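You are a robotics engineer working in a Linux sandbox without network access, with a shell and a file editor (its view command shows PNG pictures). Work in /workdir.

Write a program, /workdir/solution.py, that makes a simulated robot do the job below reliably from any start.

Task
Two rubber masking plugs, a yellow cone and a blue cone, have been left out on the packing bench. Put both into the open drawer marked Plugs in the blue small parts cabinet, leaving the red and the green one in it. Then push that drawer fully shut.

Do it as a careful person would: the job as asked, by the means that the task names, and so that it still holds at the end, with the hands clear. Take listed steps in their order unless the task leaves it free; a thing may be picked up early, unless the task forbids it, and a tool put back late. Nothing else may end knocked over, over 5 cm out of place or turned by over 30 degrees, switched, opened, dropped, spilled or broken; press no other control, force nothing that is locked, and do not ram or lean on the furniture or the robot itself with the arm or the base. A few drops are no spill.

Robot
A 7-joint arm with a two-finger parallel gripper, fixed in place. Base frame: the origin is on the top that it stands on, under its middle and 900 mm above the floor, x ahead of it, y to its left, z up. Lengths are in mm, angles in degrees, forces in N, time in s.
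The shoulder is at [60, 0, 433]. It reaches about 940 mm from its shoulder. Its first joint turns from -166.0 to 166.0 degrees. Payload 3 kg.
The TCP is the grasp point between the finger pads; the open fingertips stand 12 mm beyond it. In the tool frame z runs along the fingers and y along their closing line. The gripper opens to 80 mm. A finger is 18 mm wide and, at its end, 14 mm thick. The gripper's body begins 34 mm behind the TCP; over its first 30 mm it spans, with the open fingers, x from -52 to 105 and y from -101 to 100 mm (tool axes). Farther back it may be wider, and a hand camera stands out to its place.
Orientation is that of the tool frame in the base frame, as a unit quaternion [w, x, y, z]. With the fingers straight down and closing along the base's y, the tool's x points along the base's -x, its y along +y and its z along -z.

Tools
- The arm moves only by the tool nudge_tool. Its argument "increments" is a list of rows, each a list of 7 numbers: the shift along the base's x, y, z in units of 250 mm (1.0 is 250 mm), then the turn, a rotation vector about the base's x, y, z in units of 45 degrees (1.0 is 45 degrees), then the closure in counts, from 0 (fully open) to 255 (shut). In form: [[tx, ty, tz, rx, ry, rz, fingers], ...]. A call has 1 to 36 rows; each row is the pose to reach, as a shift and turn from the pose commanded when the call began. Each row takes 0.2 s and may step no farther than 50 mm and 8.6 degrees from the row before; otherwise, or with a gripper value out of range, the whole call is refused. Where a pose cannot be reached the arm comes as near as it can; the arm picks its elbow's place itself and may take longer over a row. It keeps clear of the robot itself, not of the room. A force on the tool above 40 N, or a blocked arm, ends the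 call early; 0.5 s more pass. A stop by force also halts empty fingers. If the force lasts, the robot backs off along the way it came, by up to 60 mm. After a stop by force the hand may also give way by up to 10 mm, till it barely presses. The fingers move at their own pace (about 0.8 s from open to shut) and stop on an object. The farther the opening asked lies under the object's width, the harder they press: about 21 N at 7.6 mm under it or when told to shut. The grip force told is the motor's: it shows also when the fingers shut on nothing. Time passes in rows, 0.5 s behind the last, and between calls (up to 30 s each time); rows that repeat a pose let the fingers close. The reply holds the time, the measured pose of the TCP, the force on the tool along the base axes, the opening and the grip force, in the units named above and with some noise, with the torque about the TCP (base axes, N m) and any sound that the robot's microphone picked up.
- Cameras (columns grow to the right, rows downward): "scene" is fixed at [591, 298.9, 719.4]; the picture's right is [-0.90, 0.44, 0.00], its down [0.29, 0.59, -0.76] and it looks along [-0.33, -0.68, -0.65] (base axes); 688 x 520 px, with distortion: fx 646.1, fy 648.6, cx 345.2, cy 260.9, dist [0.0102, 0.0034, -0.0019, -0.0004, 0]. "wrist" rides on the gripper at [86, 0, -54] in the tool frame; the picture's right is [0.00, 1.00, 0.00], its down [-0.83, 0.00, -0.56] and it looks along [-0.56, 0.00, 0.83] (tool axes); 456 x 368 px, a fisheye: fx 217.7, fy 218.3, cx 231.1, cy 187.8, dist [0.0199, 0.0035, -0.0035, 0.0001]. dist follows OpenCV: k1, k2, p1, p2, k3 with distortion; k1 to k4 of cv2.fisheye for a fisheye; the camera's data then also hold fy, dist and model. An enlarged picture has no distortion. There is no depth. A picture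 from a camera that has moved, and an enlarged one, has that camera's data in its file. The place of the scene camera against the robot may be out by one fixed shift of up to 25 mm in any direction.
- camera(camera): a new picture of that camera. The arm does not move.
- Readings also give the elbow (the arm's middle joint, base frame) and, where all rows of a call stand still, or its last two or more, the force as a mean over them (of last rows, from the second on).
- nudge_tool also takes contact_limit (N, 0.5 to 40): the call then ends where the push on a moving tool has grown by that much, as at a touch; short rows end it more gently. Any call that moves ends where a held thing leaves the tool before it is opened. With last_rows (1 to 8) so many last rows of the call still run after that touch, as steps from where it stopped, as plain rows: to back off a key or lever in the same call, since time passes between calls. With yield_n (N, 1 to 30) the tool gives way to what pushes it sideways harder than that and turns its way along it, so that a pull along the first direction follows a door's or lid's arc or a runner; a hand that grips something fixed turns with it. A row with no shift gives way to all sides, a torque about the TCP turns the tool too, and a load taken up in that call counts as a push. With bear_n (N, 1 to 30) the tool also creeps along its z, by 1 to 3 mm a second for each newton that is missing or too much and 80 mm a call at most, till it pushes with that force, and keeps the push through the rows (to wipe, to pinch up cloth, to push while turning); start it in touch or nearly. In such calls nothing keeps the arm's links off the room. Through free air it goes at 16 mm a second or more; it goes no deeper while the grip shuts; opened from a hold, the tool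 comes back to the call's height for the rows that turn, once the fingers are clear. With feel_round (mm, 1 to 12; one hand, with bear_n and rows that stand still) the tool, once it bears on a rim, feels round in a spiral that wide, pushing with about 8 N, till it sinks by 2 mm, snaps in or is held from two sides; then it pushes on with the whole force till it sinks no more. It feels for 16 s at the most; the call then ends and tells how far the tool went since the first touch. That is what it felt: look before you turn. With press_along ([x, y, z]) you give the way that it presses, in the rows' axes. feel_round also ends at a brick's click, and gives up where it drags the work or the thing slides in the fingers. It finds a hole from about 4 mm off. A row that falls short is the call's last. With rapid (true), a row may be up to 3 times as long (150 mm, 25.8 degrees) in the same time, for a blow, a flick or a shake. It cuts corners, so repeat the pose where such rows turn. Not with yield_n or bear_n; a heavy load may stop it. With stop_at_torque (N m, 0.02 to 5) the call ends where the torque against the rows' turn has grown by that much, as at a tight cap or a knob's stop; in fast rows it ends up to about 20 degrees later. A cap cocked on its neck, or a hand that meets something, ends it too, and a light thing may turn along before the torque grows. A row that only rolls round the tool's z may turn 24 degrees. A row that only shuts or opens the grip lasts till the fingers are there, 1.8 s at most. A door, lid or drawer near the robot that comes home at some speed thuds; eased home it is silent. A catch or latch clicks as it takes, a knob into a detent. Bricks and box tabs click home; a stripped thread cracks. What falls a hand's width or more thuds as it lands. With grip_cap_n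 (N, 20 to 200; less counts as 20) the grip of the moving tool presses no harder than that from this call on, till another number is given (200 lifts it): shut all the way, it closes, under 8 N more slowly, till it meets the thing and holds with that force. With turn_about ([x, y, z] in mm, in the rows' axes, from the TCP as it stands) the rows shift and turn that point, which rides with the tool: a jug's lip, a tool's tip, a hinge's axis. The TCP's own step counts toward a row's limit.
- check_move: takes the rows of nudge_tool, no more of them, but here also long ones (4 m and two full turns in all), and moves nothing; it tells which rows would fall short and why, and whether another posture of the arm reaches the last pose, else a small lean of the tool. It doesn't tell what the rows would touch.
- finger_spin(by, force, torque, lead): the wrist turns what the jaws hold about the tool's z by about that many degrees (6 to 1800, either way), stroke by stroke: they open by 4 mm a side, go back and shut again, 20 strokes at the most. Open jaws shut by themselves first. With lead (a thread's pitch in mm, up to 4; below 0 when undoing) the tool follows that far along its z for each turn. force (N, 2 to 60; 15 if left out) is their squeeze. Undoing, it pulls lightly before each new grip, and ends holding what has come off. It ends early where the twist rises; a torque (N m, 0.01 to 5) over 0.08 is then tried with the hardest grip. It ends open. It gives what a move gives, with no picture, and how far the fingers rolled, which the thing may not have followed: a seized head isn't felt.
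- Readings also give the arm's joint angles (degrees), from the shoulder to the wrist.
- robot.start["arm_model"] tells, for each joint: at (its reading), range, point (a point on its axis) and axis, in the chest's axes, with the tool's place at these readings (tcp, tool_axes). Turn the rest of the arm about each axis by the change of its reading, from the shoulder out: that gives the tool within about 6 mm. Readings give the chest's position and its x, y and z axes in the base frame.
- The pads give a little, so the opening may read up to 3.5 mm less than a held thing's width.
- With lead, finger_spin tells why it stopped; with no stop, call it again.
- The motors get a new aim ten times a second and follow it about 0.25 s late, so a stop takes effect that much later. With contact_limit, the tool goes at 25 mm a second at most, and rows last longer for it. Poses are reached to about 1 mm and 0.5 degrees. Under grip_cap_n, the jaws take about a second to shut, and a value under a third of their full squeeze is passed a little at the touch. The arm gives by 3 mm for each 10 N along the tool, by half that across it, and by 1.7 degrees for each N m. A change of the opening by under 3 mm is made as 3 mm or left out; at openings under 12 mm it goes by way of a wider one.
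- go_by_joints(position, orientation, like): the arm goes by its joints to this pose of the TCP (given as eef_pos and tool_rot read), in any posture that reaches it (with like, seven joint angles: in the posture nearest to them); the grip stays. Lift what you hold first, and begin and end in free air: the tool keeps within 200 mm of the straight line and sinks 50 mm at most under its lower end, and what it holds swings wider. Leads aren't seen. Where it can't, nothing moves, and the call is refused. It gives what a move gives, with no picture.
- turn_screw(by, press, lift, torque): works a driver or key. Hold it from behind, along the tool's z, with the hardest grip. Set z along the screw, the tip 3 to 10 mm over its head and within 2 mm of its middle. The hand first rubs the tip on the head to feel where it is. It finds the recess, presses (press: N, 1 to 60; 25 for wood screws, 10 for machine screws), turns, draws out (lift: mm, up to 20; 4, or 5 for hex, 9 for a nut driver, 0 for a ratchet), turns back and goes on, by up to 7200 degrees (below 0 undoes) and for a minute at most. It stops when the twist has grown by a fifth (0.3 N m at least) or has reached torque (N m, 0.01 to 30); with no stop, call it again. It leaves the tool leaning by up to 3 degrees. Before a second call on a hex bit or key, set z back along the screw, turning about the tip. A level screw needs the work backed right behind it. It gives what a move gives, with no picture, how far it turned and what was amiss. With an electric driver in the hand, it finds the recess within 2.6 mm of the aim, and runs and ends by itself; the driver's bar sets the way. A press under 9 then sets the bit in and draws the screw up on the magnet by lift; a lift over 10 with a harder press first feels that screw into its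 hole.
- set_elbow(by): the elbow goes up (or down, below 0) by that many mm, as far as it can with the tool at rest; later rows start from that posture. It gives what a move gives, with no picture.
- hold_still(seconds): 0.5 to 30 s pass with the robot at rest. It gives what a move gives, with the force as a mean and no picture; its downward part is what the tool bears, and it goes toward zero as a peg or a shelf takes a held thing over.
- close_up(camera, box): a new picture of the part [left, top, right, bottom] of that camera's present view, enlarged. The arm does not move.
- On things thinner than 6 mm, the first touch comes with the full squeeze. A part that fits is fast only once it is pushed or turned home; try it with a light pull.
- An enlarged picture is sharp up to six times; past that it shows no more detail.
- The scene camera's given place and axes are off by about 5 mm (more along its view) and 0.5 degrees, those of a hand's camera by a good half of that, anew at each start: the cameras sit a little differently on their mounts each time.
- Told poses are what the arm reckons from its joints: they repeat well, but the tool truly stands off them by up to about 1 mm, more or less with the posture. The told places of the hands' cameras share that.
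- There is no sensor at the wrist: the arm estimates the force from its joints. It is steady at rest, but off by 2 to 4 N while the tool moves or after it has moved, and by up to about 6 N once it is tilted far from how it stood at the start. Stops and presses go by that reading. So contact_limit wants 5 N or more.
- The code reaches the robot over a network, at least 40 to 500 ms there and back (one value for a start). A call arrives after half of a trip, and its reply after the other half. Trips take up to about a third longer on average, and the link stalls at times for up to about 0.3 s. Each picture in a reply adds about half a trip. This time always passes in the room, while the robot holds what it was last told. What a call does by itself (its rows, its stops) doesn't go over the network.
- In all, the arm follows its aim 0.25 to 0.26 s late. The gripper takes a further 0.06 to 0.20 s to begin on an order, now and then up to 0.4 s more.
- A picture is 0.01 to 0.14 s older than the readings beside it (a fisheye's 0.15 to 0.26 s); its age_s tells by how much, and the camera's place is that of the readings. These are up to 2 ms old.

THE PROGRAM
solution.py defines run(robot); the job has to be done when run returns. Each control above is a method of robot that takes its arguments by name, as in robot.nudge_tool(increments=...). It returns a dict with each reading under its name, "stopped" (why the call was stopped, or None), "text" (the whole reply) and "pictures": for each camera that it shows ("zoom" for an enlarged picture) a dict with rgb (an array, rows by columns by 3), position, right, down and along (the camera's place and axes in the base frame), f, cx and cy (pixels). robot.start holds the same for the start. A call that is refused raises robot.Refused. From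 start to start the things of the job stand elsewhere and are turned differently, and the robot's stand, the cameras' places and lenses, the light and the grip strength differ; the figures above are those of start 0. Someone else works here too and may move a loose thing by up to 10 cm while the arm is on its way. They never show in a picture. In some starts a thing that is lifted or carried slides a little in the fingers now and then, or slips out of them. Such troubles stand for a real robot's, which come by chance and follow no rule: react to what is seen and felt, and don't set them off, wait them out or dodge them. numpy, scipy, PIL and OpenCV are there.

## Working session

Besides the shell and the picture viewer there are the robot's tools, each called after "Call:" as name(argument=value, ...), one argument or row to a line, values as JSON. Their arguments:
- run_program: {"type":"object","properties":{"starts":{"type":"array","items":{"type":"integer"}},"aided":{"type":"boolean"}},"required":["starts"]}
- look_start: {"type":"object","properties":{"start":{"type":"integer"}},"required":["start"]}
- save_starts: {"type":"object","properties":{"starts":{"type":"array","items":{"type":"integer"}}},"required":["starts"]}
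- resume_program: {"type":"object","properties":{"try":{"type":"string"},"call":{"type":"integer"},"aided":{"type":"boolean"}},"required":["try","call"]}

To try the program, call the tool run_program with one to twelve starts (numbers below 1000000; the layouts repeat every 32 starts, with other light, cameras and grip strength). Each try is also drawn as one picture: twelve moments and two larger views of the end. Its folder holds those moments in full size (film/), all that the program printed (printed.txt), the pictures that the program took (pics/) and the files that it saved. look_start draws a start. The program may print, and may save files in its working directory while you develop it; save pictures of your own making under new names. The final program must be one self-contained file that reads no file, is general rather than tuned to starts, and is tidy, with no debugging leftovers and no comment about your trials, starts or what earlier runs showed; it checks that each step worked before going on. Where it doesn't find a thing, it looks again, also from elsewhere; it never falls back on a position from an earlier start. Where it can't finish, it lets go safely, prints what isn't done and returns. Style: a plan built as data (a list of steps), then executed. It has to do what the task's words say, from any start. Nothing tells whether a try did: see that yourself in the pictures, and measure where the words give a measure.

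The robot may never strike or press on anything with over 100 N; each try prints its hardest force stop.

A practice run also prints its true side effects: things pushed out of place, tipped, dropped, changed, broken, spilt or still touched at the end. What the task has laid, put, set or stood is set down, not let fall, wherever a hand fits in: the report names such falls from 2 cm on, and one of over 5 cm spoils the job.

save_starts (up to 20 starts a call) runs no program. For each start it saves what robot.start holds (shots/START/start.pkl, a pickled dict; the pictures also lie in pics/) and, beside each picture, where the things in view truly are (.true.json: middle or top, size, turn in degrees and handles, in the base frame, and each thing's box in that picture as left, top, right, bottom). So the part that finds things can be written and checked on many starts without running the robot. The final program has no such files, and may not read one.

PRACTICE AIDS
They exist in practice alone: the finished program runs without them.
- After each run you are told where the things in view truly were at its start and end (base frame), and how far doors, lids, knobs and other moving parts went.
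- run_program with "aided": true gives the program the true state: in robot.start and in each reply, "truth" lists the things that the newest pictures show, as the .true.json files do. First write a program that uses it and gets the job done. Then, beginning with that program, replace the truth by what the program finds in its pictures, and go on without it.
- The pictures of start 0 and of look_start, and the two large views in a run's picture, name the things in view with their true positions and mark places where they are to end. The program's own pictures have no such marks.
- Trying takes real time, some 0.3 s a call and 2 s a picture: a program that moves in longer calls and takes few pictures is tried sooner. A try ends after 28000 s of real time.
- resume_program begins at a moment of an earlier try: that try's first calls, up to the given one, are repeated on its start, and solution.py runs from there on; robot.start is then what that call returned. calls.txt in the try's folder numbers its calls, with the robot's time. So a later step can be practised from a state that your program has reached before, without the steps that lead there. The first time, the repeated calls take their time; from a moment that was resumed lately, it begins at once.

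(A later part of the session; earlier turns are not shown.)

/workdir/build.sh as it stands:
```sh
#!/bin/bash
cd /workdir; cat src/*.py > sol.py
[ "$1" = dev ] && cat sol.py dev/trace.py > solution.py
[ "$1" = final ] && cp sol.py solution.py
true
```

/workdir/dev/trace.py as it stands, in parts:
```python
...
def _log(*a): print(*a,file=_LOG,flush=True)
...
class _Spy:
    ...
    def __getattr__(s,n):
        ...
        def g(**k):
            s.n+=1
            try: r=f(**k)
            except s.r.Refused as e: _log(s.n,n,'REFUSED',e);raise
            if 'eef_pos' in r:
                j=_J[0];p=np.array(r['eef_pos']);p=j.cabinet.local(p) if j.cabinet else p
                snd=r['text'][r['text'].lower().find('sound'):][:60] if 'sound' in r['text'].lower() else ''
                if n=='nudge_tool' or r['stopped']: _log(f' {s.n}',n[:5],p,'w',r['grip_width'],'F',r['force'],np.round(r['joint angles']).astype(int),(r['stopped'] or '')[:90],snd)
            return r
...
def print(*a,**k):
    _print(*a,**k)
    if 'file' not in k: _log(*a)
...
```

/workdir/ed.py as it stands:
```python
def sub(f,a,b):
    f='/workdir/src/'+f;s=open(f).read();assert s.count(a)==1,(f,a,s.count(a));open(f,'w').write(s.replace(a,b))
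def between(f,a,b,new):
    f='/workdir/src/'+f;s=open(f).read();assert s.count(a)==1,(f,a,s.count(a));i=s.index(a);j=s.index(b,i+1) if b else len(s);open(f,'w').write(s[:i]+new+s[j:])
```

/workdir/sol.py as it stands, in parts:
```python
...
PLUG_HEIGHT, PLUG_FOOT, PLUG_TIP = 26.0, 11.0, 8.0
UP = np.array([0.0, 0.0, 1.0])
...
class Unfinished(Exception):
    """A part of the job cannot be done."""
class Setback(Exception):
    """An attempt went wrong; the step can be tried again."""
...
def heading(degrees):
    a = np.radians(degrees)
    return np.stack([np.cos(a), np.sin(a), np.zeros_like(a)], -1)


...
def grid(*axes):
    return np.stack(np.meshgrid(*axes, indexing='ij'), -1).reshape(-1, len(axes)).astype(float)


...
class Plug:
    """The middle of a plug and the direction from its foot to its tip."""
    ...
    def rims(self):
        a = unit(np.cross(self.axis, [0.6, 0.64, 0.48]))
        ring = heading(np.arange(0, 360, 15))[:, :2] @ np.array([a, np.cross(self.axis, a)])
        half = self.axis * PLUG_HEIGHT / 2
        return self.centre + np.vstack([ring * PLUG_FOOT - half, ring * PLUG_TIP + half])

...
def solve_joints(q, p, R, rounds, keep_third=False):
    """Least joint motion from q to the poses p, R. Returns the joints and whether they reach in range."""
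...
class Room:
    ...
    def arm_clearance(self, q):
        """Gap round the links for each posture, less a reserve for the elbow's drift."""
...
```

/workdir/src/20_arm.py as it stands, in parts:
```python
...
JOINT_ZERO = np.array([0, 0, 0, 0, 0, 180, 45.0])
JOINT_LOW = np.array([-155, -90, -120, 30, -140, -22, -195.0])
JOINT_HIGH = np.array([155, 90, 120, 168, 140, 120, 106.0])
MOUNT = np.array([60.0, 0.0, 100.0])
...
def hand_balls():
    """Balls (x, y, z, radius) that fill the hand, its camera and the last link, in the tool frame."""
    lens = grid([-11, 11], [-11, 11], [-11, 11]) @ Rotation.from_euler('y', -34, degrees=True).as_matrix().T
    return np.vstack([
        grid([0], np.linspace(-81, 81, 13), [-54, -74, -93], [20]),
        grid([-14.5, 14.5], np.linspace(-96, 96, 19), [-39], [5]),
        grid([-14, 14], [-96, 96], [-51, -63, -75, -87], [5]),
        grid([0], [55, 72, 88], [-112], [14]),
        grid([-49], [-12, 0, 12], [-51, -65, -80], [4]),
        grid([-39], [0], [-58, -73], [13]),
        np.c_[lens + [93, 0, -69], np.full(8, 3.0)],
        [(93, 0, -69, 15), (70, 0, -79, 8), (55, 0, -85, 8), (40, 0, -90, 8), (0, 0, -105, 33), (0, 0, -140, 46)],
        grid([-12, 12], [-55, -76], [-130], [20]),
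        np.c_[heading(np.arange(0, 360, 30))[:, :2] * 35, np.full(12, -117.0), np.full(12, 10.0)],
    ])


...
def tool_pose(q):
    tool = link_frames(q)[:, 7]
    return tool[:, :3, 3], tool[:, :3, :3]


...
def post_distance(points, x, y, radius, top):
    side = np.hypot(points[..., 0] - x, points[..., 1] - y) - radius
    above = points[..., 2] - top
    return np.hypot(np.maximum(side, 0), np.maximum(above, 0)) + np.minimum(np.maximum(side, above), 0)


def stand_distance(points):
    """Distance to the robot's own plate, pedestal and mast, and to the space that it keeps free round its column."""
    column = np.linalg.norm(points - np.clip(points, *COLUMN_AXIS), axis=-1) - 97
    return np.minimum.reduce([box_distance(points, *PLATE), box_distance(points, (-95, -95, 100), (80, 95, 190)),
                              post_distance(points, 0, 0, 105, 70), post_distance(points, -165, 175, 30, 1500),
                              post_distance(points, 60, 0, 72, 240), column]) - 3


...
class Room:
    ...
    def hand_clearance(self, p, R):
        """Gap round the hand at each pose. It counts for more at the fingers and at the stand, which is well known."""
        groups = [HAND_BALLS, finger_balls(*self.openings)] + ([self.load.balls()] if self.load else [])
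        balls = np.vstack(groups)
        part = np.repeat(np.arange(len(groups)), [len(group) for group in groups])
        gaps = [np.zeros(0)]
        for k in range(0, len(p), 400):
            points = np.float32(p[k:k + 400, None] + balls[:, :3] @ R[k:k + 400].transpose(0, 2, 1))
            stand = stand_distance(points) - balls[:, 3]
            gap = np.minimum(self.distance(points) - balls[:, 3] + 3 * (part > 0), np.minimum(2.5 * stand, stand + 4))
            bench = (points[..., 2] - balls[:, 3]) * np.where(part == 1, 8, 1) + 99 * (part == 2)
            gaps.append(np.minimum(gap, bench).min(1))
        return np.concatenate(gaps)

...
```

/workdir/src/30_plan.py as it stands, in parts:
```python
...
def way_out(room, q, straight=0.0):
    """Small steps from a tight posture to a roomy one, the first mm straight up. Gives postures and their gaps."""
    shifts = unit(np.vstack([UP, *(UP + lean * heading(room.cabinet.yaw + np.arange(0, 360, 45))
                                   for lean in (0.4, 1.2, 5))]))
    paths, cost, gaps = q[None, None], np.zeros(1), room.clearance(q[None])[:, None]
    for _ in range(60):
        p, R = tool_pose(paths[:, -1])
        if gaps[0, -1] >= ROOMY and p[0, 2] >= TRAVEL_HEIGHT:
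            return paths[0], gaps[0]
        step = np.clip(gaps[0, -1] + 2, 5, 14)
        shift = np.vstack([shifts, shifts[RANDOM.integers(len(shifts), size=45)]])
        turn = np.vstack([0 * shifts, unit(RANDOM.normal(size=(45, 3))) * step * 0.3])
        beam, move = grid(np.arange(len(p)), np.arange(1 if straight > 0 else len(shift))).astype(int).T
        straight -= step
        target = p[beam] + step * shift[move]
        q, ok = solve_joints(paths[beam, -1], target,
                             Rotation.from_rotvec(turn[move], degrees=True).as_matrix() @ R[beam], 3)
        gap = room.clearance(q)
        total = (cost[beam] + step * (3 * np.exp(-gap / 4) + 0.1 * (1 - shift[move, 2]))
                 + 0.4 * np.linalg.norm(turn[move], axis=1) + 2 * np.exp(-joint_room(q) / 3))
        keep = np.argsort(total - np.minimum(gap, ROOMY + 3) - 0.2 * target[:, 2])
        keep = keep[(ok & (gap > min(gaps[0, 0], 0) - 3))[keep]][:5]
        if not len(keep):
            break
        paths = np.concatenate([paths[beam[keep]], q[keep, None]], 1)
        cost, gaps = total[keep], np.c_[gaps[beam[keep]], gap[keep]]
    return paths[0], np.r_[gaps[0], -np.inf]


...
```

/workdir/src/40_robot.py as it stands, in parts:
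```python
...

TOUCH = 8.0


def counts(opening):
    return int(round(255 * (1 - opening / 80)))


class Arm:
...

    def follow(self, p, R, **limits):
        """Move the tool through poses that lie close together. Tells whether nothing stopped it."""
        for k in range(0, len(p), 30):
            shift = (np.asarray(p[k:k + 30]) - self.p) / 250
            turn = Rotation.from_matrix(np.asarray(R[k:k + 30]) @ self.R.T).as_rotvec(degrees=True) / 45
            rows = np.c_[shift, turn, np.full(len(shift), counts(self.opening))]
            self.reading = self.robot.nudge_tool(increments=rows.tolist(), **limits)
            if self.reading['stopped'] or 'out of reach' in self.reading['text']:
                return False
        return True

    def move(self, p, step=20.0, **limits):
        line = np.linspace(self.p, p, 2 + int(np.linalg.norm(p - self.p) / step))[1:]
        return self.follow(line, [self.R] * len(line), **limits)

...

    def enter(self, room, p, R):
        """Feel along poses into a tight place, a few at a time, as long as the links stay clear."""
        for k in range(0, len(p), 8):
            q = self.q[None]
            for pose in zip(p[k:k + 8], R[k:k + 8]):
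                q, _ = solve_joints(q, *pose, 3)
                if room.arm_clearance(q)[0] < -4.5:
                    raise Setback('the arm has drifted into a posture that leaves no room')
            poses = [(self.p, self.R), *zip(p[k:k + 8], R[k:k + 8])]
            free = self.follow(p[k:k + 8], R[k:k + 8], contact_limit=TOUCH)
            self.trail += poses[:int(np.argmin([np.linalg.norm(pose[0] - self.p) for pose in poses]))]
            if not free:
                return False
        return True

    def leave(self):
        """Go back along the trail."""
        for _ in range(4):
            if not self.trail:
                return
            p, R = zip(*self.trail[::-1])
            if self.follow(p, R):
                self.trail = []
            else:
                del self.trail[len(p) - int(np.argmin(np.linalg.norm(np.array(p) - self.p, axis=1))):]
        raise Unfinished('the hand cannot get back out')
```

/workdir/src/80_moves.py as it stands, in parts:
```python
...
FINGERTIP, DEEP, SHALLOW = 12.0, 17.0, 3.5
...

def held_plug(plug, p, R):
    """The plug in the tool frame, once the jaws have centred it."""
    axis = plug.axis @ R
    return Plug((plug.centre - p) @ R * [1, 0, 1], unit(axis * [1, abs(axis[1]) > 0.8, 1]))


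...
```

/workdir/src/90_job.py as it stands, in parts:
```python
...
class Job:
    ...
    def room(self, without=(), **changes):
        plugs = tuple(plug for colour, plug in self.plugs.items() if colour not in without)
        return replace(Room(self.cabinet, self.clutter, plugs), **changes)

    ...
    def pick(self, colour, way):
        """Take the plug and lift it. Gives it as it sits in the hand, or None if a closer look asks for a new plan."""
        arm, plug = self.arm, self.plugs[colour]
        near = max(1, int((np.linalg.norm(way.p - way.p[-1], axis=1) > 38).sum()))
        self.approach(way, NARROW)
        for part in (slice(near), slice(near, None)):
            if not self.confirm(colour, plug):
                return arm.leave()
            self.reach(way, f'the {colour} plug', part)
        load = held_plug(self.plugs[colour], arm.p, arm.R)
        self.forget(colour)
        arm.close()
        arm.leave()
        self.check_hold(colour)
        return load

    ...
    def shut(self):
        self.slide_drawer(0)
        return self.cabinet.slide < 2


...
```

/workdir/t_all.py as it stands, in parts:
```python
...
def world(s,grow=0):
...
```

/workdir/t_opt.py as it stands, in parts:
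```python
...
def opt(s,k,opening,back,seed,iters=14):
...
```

```bash
cd /workdir; cat > /tmp/e2.py <<'EOF'
from ed import *
sub('20_arm.py','JOINT_LOW = np.array([-155, -90, -120, 30, -140, -22, -195.0])','JOINT_LOW = np.array([-157, -92, -140, 30, -152, -26, -197.0])')
sub('20_arm.py','JOINT_HIGH = np.array([155, 90, 120, 168, 140, 120, 106.0])','JOINT_HIGH = np.array([157, 92, 140, 170, 152, 130, 108.0])')
sub('20_arm.py','''        grid([0], np.linspace(-81, 81, 13), [-54, -74, -93], [20]),
        grid([-14.5, 14.5], np.linspace(-96, 96, 19), [-39], [5]),
        grid([-14, 14], [-96, 96], [-51, -63, -75, -87], [5]),''','''        grid([0], np.linspace(-81, 81, 13), [-54, -74, -93], [19]),
        grid([-12.7, 12.7], np.linspace(-96, 96, 19), [-39], [5]),
        grid([-12.7, 12.7], [-96, 96], [-51, -63, -75, -87], [5]),''')
sub('20_arm.py','''post_distance(points, 60, 0, 72, 240), column]) - 3''','''post_distance(points, 60, 0, 72, 240), column]) - 4''')
sub('20_arm.py','np.minimum(2.5 * stand, stand + 4))','np.minimum(5 * stand, stand + 5))')
sub('30_plan.py','for _ in range(60):\n        p, R = tool_pose(paths','for _ in range(90):\n        p, R = tool_pose(paths')
sub('30_plan.py','step = np.clip(gaps[0, -1] + 2, 5, 14)','step = np.clip(gaps[0, -1] + 3, 1.5, 14)')
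EOF
python /tmp/e2.py; ./build.sh; cat > t_opt2.py <<'EOF'
from t_opt import *
import t_opt
s=int(sys.argv[1]);w0=world(s)
for a in sys.argv[2:]:
    x,y=map(float,a.split(','))
    t_opt.world=lambda s:(w0[0],w0[1],[S.Plug(np.array([x,y,13.]),S.UP)])
    print(x,y);opt(s,0,32.,3.5,0)
EOF
python t_opt2.py 6 62,-156 90,-150 30,-170 & python t_opt2.py 3 155,106 > /tmp/o3; wait; cat /tmp/o3
```

```text
62.0 -156.0
6 32.0 g -4.3 [132.8 -64.5  33.8   3.5   1.5] [ 13.  66. -29. 149.  27.  47. -26.] 
       arm out -1.5#24 stand 55.4#23 own 251.9 | hand room -4.1@[  12.  -76. -130.] stand -0.8@[  0.  27. -74.]
6 32.0 g -9.2 [106.9 -36.1  39.5   3.5   0.3] [ -5.  53. -26. 159.  26.  26.   0.] 
       arm out -7.8#23 stand 46.8#23 own 202.1 | hand room -0.9@[ -12.  -55. -130.] stand -1.8@[108.  11. -72.]
90.0 -150.0
6 32.0 g -0.2 [162.2 -61.    6.5   3.7  -6.9] [ 10.  59. -28. 151.  25.  40. -34.] 
       arm out 3.0#21 stand 72.6#23 own 244.7 | hand room -0.1@[  12.  -76. -130.] stand 0.0@[  0.  27. -54.]
6 32.0 g -0.8 [137.8 -59.7  37.    3.5   1.5] [-38.  48.  -3. 149. -45.  52.  31.] 
       arm out 17.5#19 stand 57.4#18 own 169.7 | hand room -0.4@[  12.  -76. -130.] stand -0.1@[  0.  14. -54.]
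6 32.0 g -1.1 [112.9 -30.3  31.9   3.5  -7. ] [ 16.  59. -30. 157.  63.  33. -25.] 
       arm out 1.6#21 stand 47.5#19 own 209.5 | hand room -0.7@[ -12.  -55. -130.] stand -0.2@[  0.  27. -54.]
30.0 -170.0
6 32.0 g -5.6 [127.9 -60.8  41.5   3.6   0.4] [-21.  55. -21. 152. -28.  39.  16.] 
       arm out 1.0#19 stand 31.4#23 own 179.6 | hand room -5.6@[ -12.  -76. -130.] stand -1.1@[  18.   30. -117.]
6 32.0 g -17.8 [203.7 -78.9 -26.4   3.5   0.7] [ 12.  72. -27. 146.  13.  48. -38.] 
       arm out 5.9#18 stand 36.6#23 own 249.0 | hand room -16.7@[ -12.  -76. -130.] stand -3.5@[  0.  81. -93.]
6 32.0 g -19.1 [290.   27.  -16.2   8.4  -0.5] [ -46.   44.  -19.  167.   10.   -1. -187.] 
       arm out -19.4#21 stand 11.9#17 own 154.8 | hand room -19.1@[108.  11. -72.] stand -3.7@[-13. -96. -75.]
155.0 106.0
3 32.0 g -2.4 [ 88.3 -18.   17.2   3.5   2.1] [ 48.  38.  11. 167.  48.  -1.   9.] 
       arm out 0.1#21 stand 16.3#19 own 134.4 | hand room 8.1@[ -30.  -18. -117.] stand -1.0@[ 13.  11. -39.]
3 32.0 g -7.8 [116.  -63.6  44.9   3.9   2.8] [ 85.  53. -14. 140.   6.  61.   6.] 
       arm out -5.9#20 stand 35.7#23 own 258.3 | hand room -7.8@[ -12.  -76. -130.] stand -1.5@[  18.   30. -117.]
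```

```bash
cd /workdir; cat > /tmp/e3.py <<'EOF'
from ed import *
sub('40_robot.py','TOUCH = 8.0\n','''TOUCH = 8.0
SIDESTEPS = [size * way for size in (1.5, 3, 5) for way in (*heading(np.arange(0, 360, 90)), UP)]
''')
between('40_robot.py','    def follow(self','    def move(self','''    def rows(self, p, R):
        shift = (np.asarray(p) - self.p) / 250
        turn = Rotation.from_matrix(np.asarray(R) @ self.R.T).as_rotvec(degrees=True) / 45
        return np.c_[shift, turn, np.full(len(shift), counts(self.opening))].tolist()

    def follow(self, p, R, **limits):
        """Move the tool through poses that lie close together. Tells whether nothing stopped it."""
        for k in range(0, len(p), 30):
            self.reading = self.robot.nudge_tool(increments=self.rows(p[k:k + 30], R[k:k + 30]), **limits)
            if self.reading['stopped'] or 'out of reach' in self.reading['text']:
                return False
        return True

    def nearest(self, p):
        return int(np.argmin(np.linalg.norm(np.asarray(p) - self.p, axis=1)))

    def sidestep(self, p, R, steps):
        """The first of the steps that brings the poses clear of the robot's own body, or None."""
        for step in steps:
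            if 'short' not in self.robot.check_move(increments=self.rows(p[:12] + step, R[:12]))['text']:
                return step
        return None

''')
between('40_robot.py','    def enter(self',None,'''    def enter(self, room, p, R):
        """Feel along poses into a tight place, a few at a time, as long as the links stay clear."""
        done, aside, stalls = 0, np.zeros(3), 0
        while done < len(p):
            part = slice(done, done + 8)
            q = self.q[None]
            for pose in zip(p[part], R[part]):
                q, _ = solve_joints(q, *pose, 3)
                if room.arm_clearance(q)[0] < -5:
                    raise Setback('the arm has drifted into a posture that leaves no room')
            poses = [(self.p, self.R), *zip(p[part] + aside, R[part])]
            free = self.follow(p[part] + aside, R[part], contact_limit=TOUCH)
            passed = len(poses) - 1 if free else self.nearest([pose[0] for pose in poses])
            self.trail += poses[:passed]
            done, stalls = done + passed, stalls + (not free)
            if free:
                aside = np.zeros(3)
            elif self.reading['stopped'] or stalls > 3 or done == len(p):
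                return False
            elif (aside := self.sidestep(p[done:], R[done:], SIDESTEPS[:9])) is None:
                return False
            else:
                self.move(self.p + aside, contact_limit=TOUCH)
        return True

    def leave(self):
        """Go back along the trail."""
        for _ in range(8):
            if not self.trail:
                return
            p, R = map(np.array, zip(*self.trail[::-1]))
            if self.follow(p, R):
                self.trail = []
                continue
            p, R = p[self.nearest(p):], R[self.nearest(p):]
            aside = self.sidestep(p, R, SIDESTEPS)
            if aside is None:
                self.trail = list(zip(p[:0:-1], R[:0:-1]))
            else:
                self.trail = list(zip((p + aside)[::-1], R[::-1]))
                self.move(self.p + aside)
        raise Unfinished('the hand cannot get back out')
''')
sub('90_job.py','''        load = held_plug(self.plugs[colour], arm.p, arm.R)
''','''        load = held_plug(self.plugs[colour], arm.p, arm.R)
        if grip_depth(self.plugs[colour], arm.p, arm.R) < 1.5:
            raise Setback(f'the fingers do not get far enough down the {colour} plug')
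''')
sub('80_moves.py','''def held_plug(''','''def grip_depth(plug, p, R):
    """How far the higher fingertip would reach down the plug when the jaws shut."""
    return plug.rims()[:, 2].max() - (p[2] + FINGERTIP * R[2, 2] + PLUG_TIP * abs(R[2, 1]) - 7 * abs(R[2, 0]))


def held_plug(''')
sub('../dev/trace.py',"(r['stopped'] or '')[:90],snd)","(r['stopped'] or '')[:90],snd,r['text'][r['text'].find('out of reach')-20:][:130] if 'out of reach' in r['text'] else '')")
sub('../dev/trace.py',"            if 'eef_pos' in r:","            if n=='check_move': _log('  check',r['text'][:110])\n            elif 'eef_pos' in r:")
EOF
python /tmp/e3.py; ./build.sh dev; python t_all.py 3 19
```

```text
3 b gap 9.1 m 7 [-116.  194.   19.] ypr [134. -13.   9.] n 1/8 4s | stow 5.2 [-11.  98.  43.] 1/10 4s
3 y gap -2.9 m -32 [-305.  118.   32.] ypr [ 88. -18.  17.] n 2/36 9s | stow 7.0 [17. 98. 55.] 2/10 9s
    shut gap 6.5 m 9 [ -0. 186.  49.] ypr [-60. -52.   0.] n 2/5 48 1s
19 b gap 11.2 m 10 [-68. 197.  21.] ypr [90.  0.  0.] n 1/7 0s | stow 4.0 [-11.  98.  42.] 1/10 0s
19 y gap 5.3 m -16 [-266.  208.   30.] ypr [168. -58. -22.] n 2/10 4s 
    relay gap 6.9 m 2 [-161.  170.   34.] ypr [-180.  -38.   -0.] n 1/7 | stow 4.0 [17. 95. 42.] 2/13 6s
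    shut gap 6.5 m 9 [ -0. 186.  49.] ypr [-60. -52.   0.] n 1/6 48 1s
```

```bash
cd /workdir; cat > /tmp/e4.py <<'EOF'
from ed import *
between('80_moves.py','def grip_depth(','def held_plug(','')
sub('90_job.py','''        load = held_plug(self.plugs[colour], arm.p, arm.R)
        if grip_depth(self.plugs[colour], arm.p, arm.R) < 1.5:
            raise Setback(f'the fingers do not get far enough down the {colour} plug')
''','''        if arm.p[2] > max(way.p[-1, 2] + 2, PLUG_HEIGHT):
            raise Setback(f'the fingers do not get far enough down the {colour} plug')
        load = held_plug(self.plugs[colour], arm.p, arm.R)
''')
EOF
python /tmp/e4.py; ./build.sh dev
```

```text
(no output)
```

Call:
run_program(
  starts=[3,8,9,10,11,12,13],
)

```text
start 3: the program ran to its end; ended at 410 s after 208 calls; force stops 0; side effects: masker is still touched; picture: runs/019_start3/film.png
truly, at the start (base frame, mm): masking cone middle [155.0, 106.0, 13.0], turned -20.0 degrees; parts plugs top [245.0, 413.0, 21.0], turned -90.0 degrees; masking cone middle [76.0, 293.0, 13.0], turned 0.0 degrees; plugs parts drawer middle [211.0, 413.0, 40.0], slid to 130.0 (shut 0.0, open 152.0); packing paper wad middle [-35.0, 432.0, 21.0]; size four parts drawer middle [341.0, 576.0, 298.0], slid to 0.0 (shut 0.0, open 152.0); size five parts drawer middle [341.0, 413.0, 298.0], slid to 0.0 (shut 0.0, open 152.0); shipping carton middle [10.0, 710.0, 50.0], turned -90.0 degrees; circlips parts drawer middle [341.0, 576.0, 212.0], slid to 0.0 (shut 0.0, open 152.0); rivets parts drawer middle [341.0, 413.0, 212.0], slid to 0.0 (shut 0.0, open 152.0); masking cone middle [204.0, 416.0, 34.0], turned -90.0 degrees; size three parts drawer middle [341.0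, 739.0, 298.0], slid to 0.0 (shut 0.0, open 152.0); sample box middle [-20.0, 279.0, 22.0], turned -100.0 degrees; lamps parts drawer middle [341.0, 576.0, 126.0], slid to 0.0 (shut 0.0, open 152.0)
truly, at the end (base frame, mm): masking cone middle [184.0, 161.0, 116.0], turned -17.0 degrees; parts plugs top [245.0, 413.0, 21.0], turned -90.0 degrees; masking cone middle [178.0, 381.0, 34.0], turned -79.0 degrees; plugs parts drawer middle [211.0, 413.0, 40.0], slid to 130.0 (shut 0.0, open 152.0); tips parts drawer middle [341.0, 87.0, 126.0], slid to 0.0 (shut 0.0, open 152.0); ties parts drawer middle [341.0, 250.0, 126.0], slid to 0.0 (shut 0.0, open 152.0); springs parts drawer middle [341.0, 87.0, 212.0], slid to 0.0 (shut 0.0, open 152.0); pins parts drawer middle [341.0, 250.0, 212.0], slid to 0.0 (shut 0.0, open 152.0); keys parts drawer middle [341.0, 87.0, 40.0], slid to 0.0 (shut 0.0, open 152.0); shims parts drawer middle [341.0, 250.0, 40.0], slid to -0.0 (shut 0.0, open 152.0); size eight parts drawer middle [341.0, 87.0, 298.0], slid to 0.0 (shut 0.0, open 152.0); size six parts drawer middle [341.0, 250.0, 298.0], slid to -0.0 (shut 0.0, open 152.0); sample box middle [-20.0, 279.0, 22.0], turned -100.0 degrees; masking cone middle [204.0, 416.0, 34.0], turned -90.0 degrees; collets parts drawer middle [341.0, -76.0, 126.0], slid to 0.0 (shut 0.0, open 152.0); masking cone middle [285.0, 412.0, 34.0], turned -93.0 degrees
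truly, parts that move: plugs parts drawer slides from 0 (shut) to 152 (open) mm: 130 at the start, 130 to 130 on the way, 130 at the end; size four parts drawer slides from 0 (shut) to 152 (open) mm: 0 at the start, 0 to 0 on the way, 0 at the end; size five parts drawer slides from 0 (shut) to 152 (open) mm: 0 at the start, 0 to 0 on the way, 0 at the end; circlips parts drawer slides from 0 (shut) to 152 (open) mm: 0 at the start, 0 to 0 on the way, 0 at the end; rivets parts drawer slides from 0 (shut) to 152 (open) mm: 0 at the start, 0 to 0 on the way, 0 at the end; size three parts drawer slides from 0 (shut) to 152 (open) mm: 0 at the start, 0 to 0 on the way, 0 at the end; lamps parts drawer slides from 0 (shut) to 152 (open) mm: 0 at the start, 0 to 0 on the way, 0 at the end; size six parts drawer slides from 0 (shut) to 152 (open) mm: 0 at the start, 0 to 0 on the way, -0 at the end
done: find the cabinet and the plugs
  setback: the blue plug is not where it was
done: put the blue plug into the drawer
done: make room beside it
  setback: the hand met something on its way to the yellow plug
  setback: the hand met something on its way to the yellow plug
  setback: the arm has drifted into a posture that leaves no room
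  setback: it found no way there; nothing moved
  setback: it found no way there; nothing moved
  setback: it found no way there; nothing moved
  setback: it found no way there; nothing moved
  setback: it found no way there; nothing moved
  setback: it found no way there; nothing moved
  setback: it found no way there; nothing moved
  setback: it found no way there; nothing moved
  setback: it found no way there; nothing moved
  setback: it found no way there; nothing moved
  setback: it found no way there; nothing moved
not done (it found no way there; nothing moved): put the yellow plug into the drawer; see that the plugs are in the drawer; push the drawer shut

start 8: the program ran to its end; ended at 177 s after 81 calls; force stops 0; side effects: none; picture: runs/019_start8/film.png
truly, at the start (base frame, mm): masking cone middle [299.0, -176.0, 13.0], turned 180.0 degrees; parts plugs top [513.0, -245.0, 21.0], turned 180.0 degrees; masking cone middle [400.0, -119.0, 13.0], turned -97.0 degrees; plugs parts drawer middle [513.0, -211.0, 40.0], slid to 130.0 (shut 0.0, open 152.0); size eight parts drawer middle [187.0, -341.0, 298.0], slid to 0.0 (shut 0.0, open 152.0); size six parts drawer middle [350.0, -341.0, 298.0], slid to 0.0 (shut 0.0, open 152.0); springs parts drawer middle [187.0, -341.0, 212.0], slid to 0.0 (shut 0.0, open 152.0); size ten parts drawer middle [24.0, -341.0, 298.0], slid to 0.0 (shut 0.0, open 152.0); pins parts drawer middle [350.0, -341.0, 212.0], slid to 0.0 (shut 0.0, open 152.0); seals parts drawer middle [24.0, -341.0, 212.0], slid to 0.0 (shut 0.0, open 152.0); tips parts drawer middle [187.0, -341.0, 126.0], slid to 0.0 (shut 0.0, open 152.0); ties parts drawer middle [350.0, -341.0, 126.0], slid to 0.0 (shut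 0.0, open 152.0); collets parts drawer middle [24.0, -341.0, 126.0], slid to 0.0 (shut 0.0, open 152.0); size five parts drawer middle [513.0, -341.0, 298.0], slid to 0.0 (shut 0.0, open 152.0); keys parts drawer middle [187.0, -341.0, 40.0], slid to 0.0 (shut 0.0, open 152.0); rivets parts drawer middle [513.0, -341.0, 212.0], slid to 0.0 (shut 0.0, open 152.0)
truly, at the end (base frame, mm): plugs parts drawer middle [513.0, -341.0, 40.0], slid to -0.0 (shut 0.0, open 152.0); packing paper wad middle [532.0, 35.0, 21.0]; sample box middle [330.0, -22.0, 22.0], turned 170.0 degrees; clips parts drawer middle [513.0, -341.0, 126.0], slid to 0.0 (shut 0.0, open 152.0); size five parts drawer middle [513.0, -341.0, 298.0], slid to 0.0 (shut 0.0, open 152.0); pins parts drawer middle [350.0, -341.0, 212.0], slid to 0.0 (shut 0.0, open 152.0); ties parts drawer middle [350.0, -341.0, 126.0], slid to 0.0 (shut 0.0, open 152.0); size six parts drawer middle [350.0, -341.0, 298.0], slid to 0.0 (shut 0.0, open 152.0); circlips parts drawer middle [676.0, -341.0, 212.0], slid to 0.0 (shut 0.0, open 152.0); lamps parts drawer middle [676.0, -341.0, 126.0], slid to 0.0 (shut 0.0, open 152.0); shims parts drawer middle [350.0, -341.0, 40.0], slid to 0.0 (shut 0.0, open 152.0); size four parts drawer middle [676.0, -341.0, 298.0], slid to 0.0 (shut 0.0, open 152.0); caps parts drawer middle [676.0, -341.0, 40.0], slid to -0.0 (shut 0.0, open 152.0); shipping carton middle [810.0, -10.0, 50.0], turned 180.0 degrees; steel shim middle [352.0, -416.0, 22.0], turned -172.0 degrees; springs parts drawer middle [187.0, -341.0, 212.0], slid to 0.0 (shut 0.0, open 152.0)
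truly, parts that move: plugs parts drawer slides from 0 (shut) to 152 (open) mm: 130 at the start, -0 to 130 on the way, -0 at the end; size eight parts drawer slides from 0 (shut) to 152 (open) mm: 0 at the start, 0 to 0 on the way, 0 at the end; size six parts drawer slides from 0 (shut) to 152 (open) mm: 0 at the start, 0 to 0 on the way, 0 at the end; springs parts drawer slides from 0 (shut) to 152 (open) mm: 0 at the start, 0 to 0 on the way, 0 at the end; size ten parts drawer slides from 0 (shut) to 152 (open) mm: 0 at the start, 0 to 0 on the way, 0 at the end; pins parts drawer slides from 0 (shut) to 152 (open) mm: 0 at the start, 0 to 0 on the way, 0 at the end; seals parts drawer slides from 0 (shut) to 152 (open) mm: 0 at the start, 0 to 0 on the way, 0 at the end; tips parts drawer slides from 0 (shut) to 152 (open) mm: 0 at the start, 0 to 0 on the way, 0 at the end
done: find the cabinet and the plugs
done: put the blue plug into the drawer
done: make room beside it
done: put the yellow plug into the drawer
done: see that the plugs are in the drawer
done: push the drawer shut

start 9: the program ran to its end; ended at 191 s after 93 calls; force stops 0; side effects: none; picture: runs/019_start9/film.png
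truly, at the start (base frame, mm): masking cone middle [72.0, -249.0, 13.0], turned 85.0 degrees; parts plugs top [190.0, -536.0, 21.0], turned 135.0 degrees; masking cone middle [226.0, -271.0, 13.0], turned 165.0 degrees; plugs parts drawer middle [213.0, -512.0, 40.0], slid to 130.0 (shut 0.0, open 152.0); size six parts drawer middle [6.0, -489.0, 298.0], slid to 0.0 (shut 0.0, open 152.0); size five parts drawer middle [121.0, -604.0, 298.0], slid to 0.0 (shut 0.0, open 152.0); pins parts drawer middle [6.0, -489.0, 212.0], slid to 0.0 (shut 0.0, open 152.0); rivets parts drawer middle [121.0, -604.0, 212.0], slid to 0.0 (shut 0.0, open 152.0); ties parts drawer middle [6.0, -489.0, 126.0], slid to 0.0 (shut 0.0, open 152.0); clips parts drawer middle [121.0, -604.0, 126.0], slid to 0.0 (shut 0.0, open 152.0); size eight parts drawer middle [-109.0, -374.0, 298.0], slid to 0.0 (shut 0.0, open 152.0); size four parts drawer middle [237.0, -719.0, 298.0], slid to 0.0 (shut 0.0, open 152.0); springs parts drawer middle [-109.0, -374.0, 212.0], slid to 0.0 (shut 0.0, open 152.0); circlips parts drawer middle [237.0, -719.0, 212.0], slid to 0.0 (shut 0.0, open 152.0); masking cone middle [220.0, -509.0, 34.0], turned 135.0 degrees; masking cone middle [160.0, -564.0, 34.0], turned 132.0 degrees
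truly, at the end (base frame, mm): plugs parts drawer middle [121.0, -604.0, 40.0], slid to -0.0 (shut 0.0, open 152.0); packing paper wad middle [401.0, -352.0, 21.0]; rivets parts drawer middle [121.0, -604.0, 212.0], slid to 0.0 (shut 0.0, open 152.0); clips parts drawer middle [121.0, -604.0, 126.0], slid to 0.0 (shut 0.0, open 152.0); size five parts drawer middle [121.0, -604.0, 298.0], slid to 0.0 (shut 0.0, open 152.0); pins parts drawer middle [6.0, -489.0, 212.0], slid to 0.0 (shut 0.0, open 152.0); sample box middle [195.0, -167.0, 22.0], turned 125.0 degrees; ties parts drawer middle [6.0, -489.0, 126.0], slid to 0.0 (shut 0.0, open 152.0); size six parts drawer middle [6.0, -489.0, 298.0], slid to 0.0 (shut 0.0, open 152.0); circlips parts drawer middle [237.0, -719.0, 212.0], slid to 0.0 (shut 0.0, open 152.0); lamps parts drawer middle [237.0, -719.0, 126.0], slid to 0.0 (shut 0.0, open 152.0); shims parts drawer middle [6.0, -489.0, 40.0], slid to 0.0 (shut 0.0, open 152.0); size four parts drawer middle [237.0, -719.0, 298.0], slid to 0.0 (shut 0.0, open 152.0); caps parts drawer middle [237.0, -719.0, 40.0], slid to -0.0 (shut 0.0, open 152.0); shipping carton middle [566.0, -580.0, 50.0], turned 135.0 degrees; masking cone middle [68.0, -656.0, 34.0], turned 132.0 degrees
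truly, parts that move: plugs parts drawer slides from 0 (shut) to 152 (open) mm: 130 at the start, -0 to 130 on the way, -0 at the end; size six parts drawer slides from 0 (shut) to 152 (open) mm: 0 at the start, 0 to 0 on the way, 0 at the end; size five parts drawer slides from 0 (shut) to 152 (open) mm: 0 at the start, 0 to 0 on the way, 0 at the end; pins parts drawer slides from 0 (shut) to 152 (open) mm: 0 at the start, 0 to 0 on the way, 0 at the end; rivets parts drawer slides from 0 (shut) to 152 (open) mm: 0 at the start, 0 to 0 on the way, 0 at the end; ties parts drawer slides from 0 (shut) to 152 (open) mm: 0 at the start, 0 to 0 on the way, 0 at the end; clips parts drawer slides from 0 (shut) to 152 (open) mm: 0 at the start, 0 to 0 on the way, 0 at the end; size eight parts drawer slides from 0 (shut) to 152 (open) mm: 0 at the start, 0 to 0 on the way, 0 at the end
done: find the cabinet and the plugs
  setback: the blue plug is not where it was
done: put the blue plug into the drawer
done: make room beside it
done: put the yellow plug into the drawer
done: see that the plugs are in the drawer
done: push the drawer shut

start 10: the program ran to its end; ended at 207 s after 95 calls; force stops 0; side effects: none; picture: runs/019_start10/film.png
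truly, at the start (base frame, mm): masking cone middle [352.0, -154.0, 13.0], turned -52.0 degrees; parts plugs top [513.0, -245.0, 21.0], turned 180.0 degrees; masking cone middle [455.0, -58.0, 13.0], turned 144.0 degrees; plugs parts drawer middle [513.0, -211.0, 40.0], slid to 130.0 (shut 0.0, open 152.0); size five parts drawer middle [513.0, -341.0, 298.0], slid to 0.0 (shut 0.0, open 152.0); rivets parts drawer middle [513.0, -341.0, 212.0], slid to 0.0 (shut 0.0, open 152.0); size six parts drawer middle [350.0, -341.0, 298.0], slid to 0.0 (shut 0.0, open 152.0); size four parts drawer middle [676.0, -341.0, 298.0], slid to 0.0 (shut 0.0, open 152.0); pins parts drawer middle [350.0, -341.0, 212.0], slid to 0.0 (shut 0.0, open 152.0); clips parts drawer middle [513.0, -341.0, 126.0], slid to 0.0 (shut 0.0, open 152.0); circlips parts drawer middle [676.0, -341.0, 212.0], slid to 0.0 (shut 0.0, open 152.0); masking cone middle [516.0, -204.0, 34.0], turned -180.0 degrees; ties parts drawer middle [350.0, -341.0, 126.0], slid to 0.0 (shut 0.0, open 152.0); masking cone middle [512.0, -285.0, 34.0], turned 177.0 degrees; lamps parts drawer middle [676.0, -341.0, 126.0], slid to 0.0 (shut 0.0, open 152.0); size eight parts drawer middle [187.0, -341.0, 298.0], slid to 0.0 (shut 0.0, open 152.0)
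truly, at the end (base frame, mm): plugs parts drawer middle [513.0, -341.0, 40.0], slid to -0.0 (shut 0.0, open 152.0); packing paper wad middle [532.0, 35.0, 21.0]; sample box middle [330.0, -10.0, 22.0], turned 170.0 degrees; rivets parts drawer middle [513.0, -341.0, 212.0], slid to 0.0 (shut 0.0, open 152.0); clips parts drawer middle [513.0, -341.0, 126.0], slid to 0.0 (shut 0.0, open 152.0); size five parts drawer middle [513.0, -341.0, 298.0], slid to 0.0 (shut 0.0, open 152.0); pins parts drawer middle [350.0, -341.0, 212.0], slid to 0.0 (shut 0.0, open 152.0); ties parts drawer middle [350.0, -341.0, 126.0], slid to 0.0 (shut 0.0, open 152.0); size six parts drawer middle [350.0, -341.0, 298.0], slid to 0.0 (shut 0.0, open 152.0); circlips parts drawer middle [676.0, -341.0, 212.0], slid to 0.0 (shut 0.0, open 152.0); lamps parts drawer middle [676.0, -341.0, 126.0], slid to 0.0 (shut 0.0, open 152.0); shims parts drawer middle [350.0, -341.0, 40.0], slid to 0.0 (shut 0.0, open 152.0); size four parts drawer middle [676.0, -341.0, 298.0], slid to 0.0 (shut 0.0, open 152.0); caps parts drawer middle [676.0, -341.0, 40.0], slid to 0.0 (shut 0.0, open 152.0); shipping carton middle [810.0, -10.0, 50.0], turned 180.0 degrees; steel shim middle [352.0, -416.0, 22.0], turned -172.0 degrees
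truly, parts that move: plugs parts drawer slides from 0 (shut) to 152 (open) mm: 130 at the start, -0 to 130 on the way, -0 at the end; size five parts drawer slides from 0 (shut) to 152 (open) mm: 0 at the start, 0 to 0 on the way, 0 at the end; rivets parts drawer slides from 0 (shut) to 152 (open) mm: 0 at the start, 0 to 0 on the way, 0 at the end; size six parts drawer slides from 0 (shut) to 152 (open) mm: 0 at the start, 0 to 0 on the way, 0 at the end; size four parts drawer slides from 0 (shut) to 152 (open) mm: 0 at the start, 0 to 0 on the way, 0 at the end; pins parts drawer slides from 0 (shut) to 152 (open) mm: 0 at the start, 0 to 0 on the way, 0 at the end; clips parts drawer slides from 0 (shut) to 152 (open) mm: 0 at the start, 0 to 0 on the way, 0 at the end; circlips parts drawer slides from 0 (shut) to 152 (open) mm: 0 at the start, 0 to 0 on the way, 0 at the end
done: find the cabinet and the plugs
  setback: the blue plug is not where it was
done: put the blue plug into the drawer
done: make room beside it
done: put the yellow plug into the drawer
done: see that the plugs are in the drawer
done: push the drawer shut

start 11: the program ran to its end; ended at 170 s after 81 calls; force stops 0; side effects: none; picture: runs/019_start11/film.png
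truly, at the start (base frame, mm): masking cone middle [300.0, 65.0, 13.0], turned 171.0 degrees; parts plugs top [536.0, 189.0, 21.0], turned -135.0 degrees; masking cone middle [397.0, 252.0, 13.0], turned -92.0 degrees; plugs parts drawer middle [512.0, 213.0, 40.0], slid to 130.0 (shut 0.0, open 152.0); packing paper wad middle [352.0, 401.0, 21.0]; sample box middle [255.0, 283.0, 22.0], turned -145.0 degrees; masking cone middle [509.0, 220.0, 34.0], turned -135.0 degrees; size five parts drawer middle [604.0, 121.0, 298.0], slid to 0.0 (shut 0.0, open 152.0); rivets parts drawer middle [604.0, 121.0, 212.0], slid to 0.0 (shut 0.0, open 152.0); size six parts drawer middle [489.0, 6.0, 298.0], slid to 0.0 (shut 0.0, open 152.0); size four parts drawer middle [719.0, 236.0, 298.0], slid to 0.0 (shut 0.0, open 152.0); clips parts drawer middle [604.0, 121.0, 126.0], slid to 0.0 (shut 0.0, open 152.0); pins parts drawer middle [489.0, 6.0, 212.0], slid to 0.0 (shut 0.0, open 152.0); circlips parts drawer middle [719.0, 236.0, 212.0], slid to 0.0 (shut 0.0, open 152.0); masking cone middle [564.0, 160.0, 34.0], turned -138.0 degrees; shipping carton middle [580.0, 566.0, 50.0], turned -135.0 degrees
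truly, at the end (base frame, mm): plugs parts drawer middle [604.0, 121.0, 40.0], slid to -0.0 (shut 0.0, open 152.0); packing paper wad middle [352.0, 401.0, 21.0]; sample box middle [255.0, 283.0, 22.0], turned -145.0 degrees; rivets parts drawer middle [604.0, 121.0, 212.0], slid to 0.0 (shut 0.0, open 152.0); clips parts drawer middle [604.0, 121.0, 126.0], slid to 0.0 (shut 0.0, open 152.0); size five parts drawer middle [604.0, 121.0, 298.0], slid to 0.0 (shut 0.0, open 152.0); pins parts drawer middle [489.0, 6.0, 212.0], slid to 0.0 (shut 0.0, open 152.0); ties parts drawer middle [489.0, 6.0, 126.0], slid to 0.0 (shut 0.0, open 152.0); size six parts drawer middle [489.0, 6.0, 298.0], slid to 0.0 (shut 0.0, open 152.0); circlips parts drawer middle [719.0, 236.0, 212.0], slid to 0.0 (shut 0.0, open 152.0); lamps parts drawer middle [719.0, 236.0, 126.0], slid to 0.0 (shut 0.0, open 152.0); shims parts drawer middle [489.0, 6.0, 40.0], slid to 0.0 (shut 0.0, open 152.0); size four parts drawer middle [719.0, 236.0, 298.0], slid to 0.0 (shut 0.0, open 152.0); caps parts drawer middle [719.0, 236.0, 40.0], slid to -0.0 (shut 0.0, open 152.0); shipping carton middle [580.0, 566.0, 50.0], turned -135.0 degrees; springs parts drawer middle [374.0, -109.0, 212.0], slid to 0.0 (shut 0.0, open 152.0)
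truly, parts that move: plugs parts drawer slides from 0 (shut) to 152 (open) mm: 130 at the start, -0 to 130.1 on the way, -0 at the end; size five parts drawer slides from 0 (shut) to 152 (open) mm: 0 at the start, 0 to 0 on the way, 0 at the end; rivets parts drawer slides from 0 (shut) to 152 (open) mm: 0 at the start, 0 to 0 on the way, 0 at the end; size six parts drawer slides from 0 (shut) to 152 (open) mm: 0 at the start, 0 to 0 on the way, 0 at the end; size four parts drawer slides from 0 (shut) to 152 (open) mm: 0 at the start, 0 to 0 on the way, 0 at the end; clips parts drawer slides from 0 (shut) to 152 (open) mm: 0 at the start, 0 to 0 on the way, 0 at the end; pins parts drawer slides from 0 (shut) to 152 (open) mm: 0 at the start, 0 to 0 on the way, 0 at the end; circlips parts drawer slides from 0 (shut) to 152 (open) mm: 0 at the start, 0 to 0 on the way, 0 at the end
done: find the cabinet and the plugs
done: put the blue plug into the drawer
done: make room beside it
done: put the yellow plug into the drawer
done: see that the plugs are in the drawer
done: push the drawer shut

start 12: the program ran to its end; ended at 166 s after 79 calls; force stops 0; side effects: none; picture: runs/019_start12/film.png
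truly, at the start (base frame, mm): masking cone middle [385.0, -92.0, 13.0], turned -102.0 degrees; parts plugs top [563.0, -195.0, 21.0], turned 180.0 degrees; masking cone middle [446.0, -92.0, 13.0], turned -28.0 degrees; plugs parts drawer middle [563.0, -161.0, 40.0], slid to 130.0 (shut 0.0, open 152.0); size five parts drawer middle [563.0, -291.0, 298.0], slid to 0.0 (shut 0.0, open 152.0); size six parts drawer middle [400.0, -291.0, 298.0], slid to 0.0 (shut 0.0, open 152.0); rivets parts drawer middle [563.0, -291.0, 212.0], slid to 0.0 (shut 0.0, open 152.0); pins parts drawer middle [400.0, -291.0, 212.0], slid to 0.0 (shut 0.0, open 152.0); size four parts drawer middle [726.0, -291.0, 298.0], slid to 0.0 (shut 0.0, open 152.0); clips parts drawer middle [563.0, -291.0, 126.0], slid to 0.0 (shut 0.0, open 152.0); masking cone middle [566.0, -154.0, 34.0], turned -180.0 degrees; packing paper wad middle [582.0, 85.0, 21.0]; sample box middle [380.0, 18.0, 22.0], turned 170.0 degrees; ties parts drawer middle [400.0, -291.0, 126.0], slid to 0.0 (shut 0.0, open 152.0); circlips parts drawer middle [726.0, -291.0, 212.0], slid to 0.0 (shut 0.0, open 152.0); size eight parts drawer middle [237.0, -291.0, 298.0], slid to 0.0 (shut 0.0, open 152.0)
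truly, at the end (base frame, mm): plugs parts drawer middle [563.0, -291.0, 40.0], slid to -0.0 (shut 0.0, open 152.0); packing paper wad middle [582.0, 85.0, 21.0]; sample box middle [380.0, 18.0, 22.0], turned 170.0 degrees; rivets parts drawer middle [563.0, -291.0, 212.0], slid to 0.0 (shut 0.0, open 152.0); clips parts drawer middle [563.0, -291.0, 126.0], slid to 0.0 (shut 0.0, open 152.0); size five parts drawer middle [563.0, -291.0, 298.0], slid to 0.0 (shut 0.0, open 152.0); pins parts drawer middle [400.0, -291.0, 212.0], slid to 0.0 (shut 0.0, open 152.0); masking cone middle [566.0, -285.0, 34.0], turned -180.0 degrees; ties parts drawer middle [400.0, -291.0, 126.0], slid to 0.0 (shut 0.0, open 152.0); size six parts drawer middle [400.0, -291.0, 298.0], slid to 0.0 (shut 0.0, open 152.0); lamps parts drawer middle [726.0, -291.0, 126.0], slid to 0.0 (shut 0.0, open 152.0); shims parts drawer middle [400.0, -291.0, 40.0], slid to -0.0 (shut 0.0, open 152.0); size four parts drawer middle [726.0, -291.0, 298.0], slid to 0.0 (shut 0.0, open 152.0); caps parts drawer middle [726.0, -291.0, 40.0], slid to 0.0 (shut 0.0, open 152.0); shipping carton middle [860.0, 40.0, 50.0], turned 180.0 degrees; masking cone middle [562.0, -366.0, 34.0], turned 177.0 degrees
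truly, parts that move: plugs parts drawer slides from 0 (shut) to 152 (open) mm: 130 at the start, -0 to 130.1 on the way, -0 at the end; size five parts drawer slides from 0 (shut) to 152 (open) mm: 0 at the start, 0 to 0 on the way, 0 at the end; size six parts drawer slides from 0 (shut) to 152 (open) mm: 0 at the start, 0 to 0 on the way, 0 at the end; rivets parts drawer slides from 0 (shut) to 152 (open) mm: 0 at the start, 0 to 0 on the way, 0 at the end; pins parts drawer slides from 0 (shut) to 152 (open) mm: 0 at the start, 0 to 0 on the way, 0 at the end; size four parts drawer slides from 0 (shut) to 152 (open) mm: 0 at the start, 0 to 0 on the way, 0 at the end; clips parts drawer slides from 0 (shut) to 152 (open) mm: 0 at the start, 0 to 0 on the way, 0 at the end; ties parts drawer slides from 0 (shut) to 152 (open) mm: 0 at the start, 0 to 0 on the way, 0 at the end
done: find the cabinet and the plugs
done: put the blue plug into the drawer
done: make room beside it
done: put the yellow plug into the drawer
done: see that the plugs are in the drawer
done: push the drawer shut

start 13: the program ran to its end; ended at 189 s after 89 calls; force stops 0; side effects: none; picture: runs/019_start13/film.png
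truly, at the start (base frame, mm): masking cone middle [146.0, -146.0, 13.0], turned -32.0 degrees; parts plugs top [190.0, -536.0, 21.0], turned 135.0 degrees; masking cone middle [193.0, -370.0, 13.0], turned -17.0 degrees; plugs parts drawer middle [213.0, -512.0, 40.0], slid to 130.0 (shut 0.0, open 152.0); size six parts drawer middle [6.0, -489.0, 298.0], slid to 0.0 (shut 0.0, open 152.0); hex bolt middle [-46.0, -542.0, 283.0], turned 147.0 degrees; size eight parts drawer middle [-109.0, -374.0, 298.0], slid to 0.0 (shut 0.0, open 152.0); pins parts drawer middle [6.0, -489.0, 212.0], slid to 0.0 (shut 0.0, open 152.0); springs parts drawer middle [-109.0, -374.0, 212.0], slid to 0.0 (shut 0.0, open 152.0); size five parts drawer middle [122.0, -604.0, 298.0], slid to 0.0 (shut 0.0, open 152.0); small hex bolt middle [71.0, -658.0, 283.0], turned 146.0 degrees; size ten parts drawer middle [-224.0, -258.0, 298.0], slid to 0.0 (shut 0.0, open 152.0); ties parts drawer middle [6.0, -489.0, 126.0], slid to 0.0 (shut 0.0, open 152.0); tips parts drawer middle [-109.0, -374.0, 126.0], slid to 0.0 (shut 0.0, open 152.0); spray nozzle middle [-105.0, -371.0, 128.0], turned 123.0 degrees; rivets parts drawer middle [122.0, -604.0, 212.0], slid to 0.0 (shut 0.0, open 152.0)
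truly, at the end (base frame, mm): plugs parts drawer middle [122.0, -604.0, 40.0], slid to -0.0 (shut 0.0, open 152.0); packing paper wad middle [401.0, -352.0, 21.0]; rivets parts drawer middle [122.0, -604.0, 212.0], slid to 0.0 (shut 0.0, open 152.0); clips parts drawer middle [122.0, -604.0, 126.0], slid to 0.0 (shut 0.0, open 152.0); sample box middle [222.0, -194.0, 22.0], turned 125.0 degrees; size five parts drawer middle [122.0, -604.0, 298.0], slid to 0.0 (shut 0.0, open 152.0); pins parts drawer middle [6.0, -489.0, 212.0], slid to 0.0 (shut 0.0, open 152.0); ties parts drawer middle [6.0, -489.0, 126.0], slid to 0.0 (shut 0.0, open 152.0); size six parts drawer middle [6.0, -489.0, 298.0], slid to 0.0 (shut 0.0, open 152.0); circlips parts drawer middle [237.0, -719.0, 212.0], slid to 0.0 (shut 0.0, open 152.0); lamps parts drawer middle [237.0, -719.0, 126.0], slid to 0.0 (shut 0.0, open 152.0); shims parts drawer middle [6.0, -489.0, 40.0], slid to -0.0 (shut 0.0, open 152.0); size four parts drawer middle [237.0, -719.0, 298.0], slid to 0.0 (shut 0.0, open 152.0); small hex bolt middle [71.0, -658.0, 283.0], turned 146.0 degrees; caps parts drawer middle [237.0, -719.0, 40.0], slid to 0.0 (shut 0.0, open 152.0); shipping carton middle [566.0, -580.0, 50.0], turned 135.0 degrees
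truly, parts that move: plugs parts drawer slides from 0 (shut) to 152 (open) mm: 130 at the start, -0 to 130.1 on the way, -0 at the end; size six parts drawer slides from 0 (shut) to 152 (open) mm: 0 at the start, 0 to 0 on the way, 0 at the end; size eight parts drawer slides from 0 (shut) to 152 (open) mm: 0 at the start, 0 to 0 on the way, 0 at the end; pins parts drawer slides from 0 (shut) to 152 (open) mm: 0 at the start, 0 to 0 on the way, 0 at the end; springs parts drawer slides from 0 (shut) to 152 (open) mm: 0 at the start, 0 to 0 on the way, 0 at the end; size five parts drawer slides from 0 (shut) to 152 (open) mm: 0 at the start, 0 to 0 on the way, 0 at the end; size ten parts drawer slides from 0 (shut) to 152 (open) mm: 0 at the start, 0 to 0 on the way, 0 at the end; ties parts drawer slides from 0 (shut) to 152 (open) mm: 0 at the start, 0 to 0 on the way, 0 at the end
done: find the cabinet and the plugs
done: put the blue plug into the drawer
done: make room beside it
done: put the yellow plug into the drawer
done: see that the plugs are in the drawer
done: push the drawer shut
```

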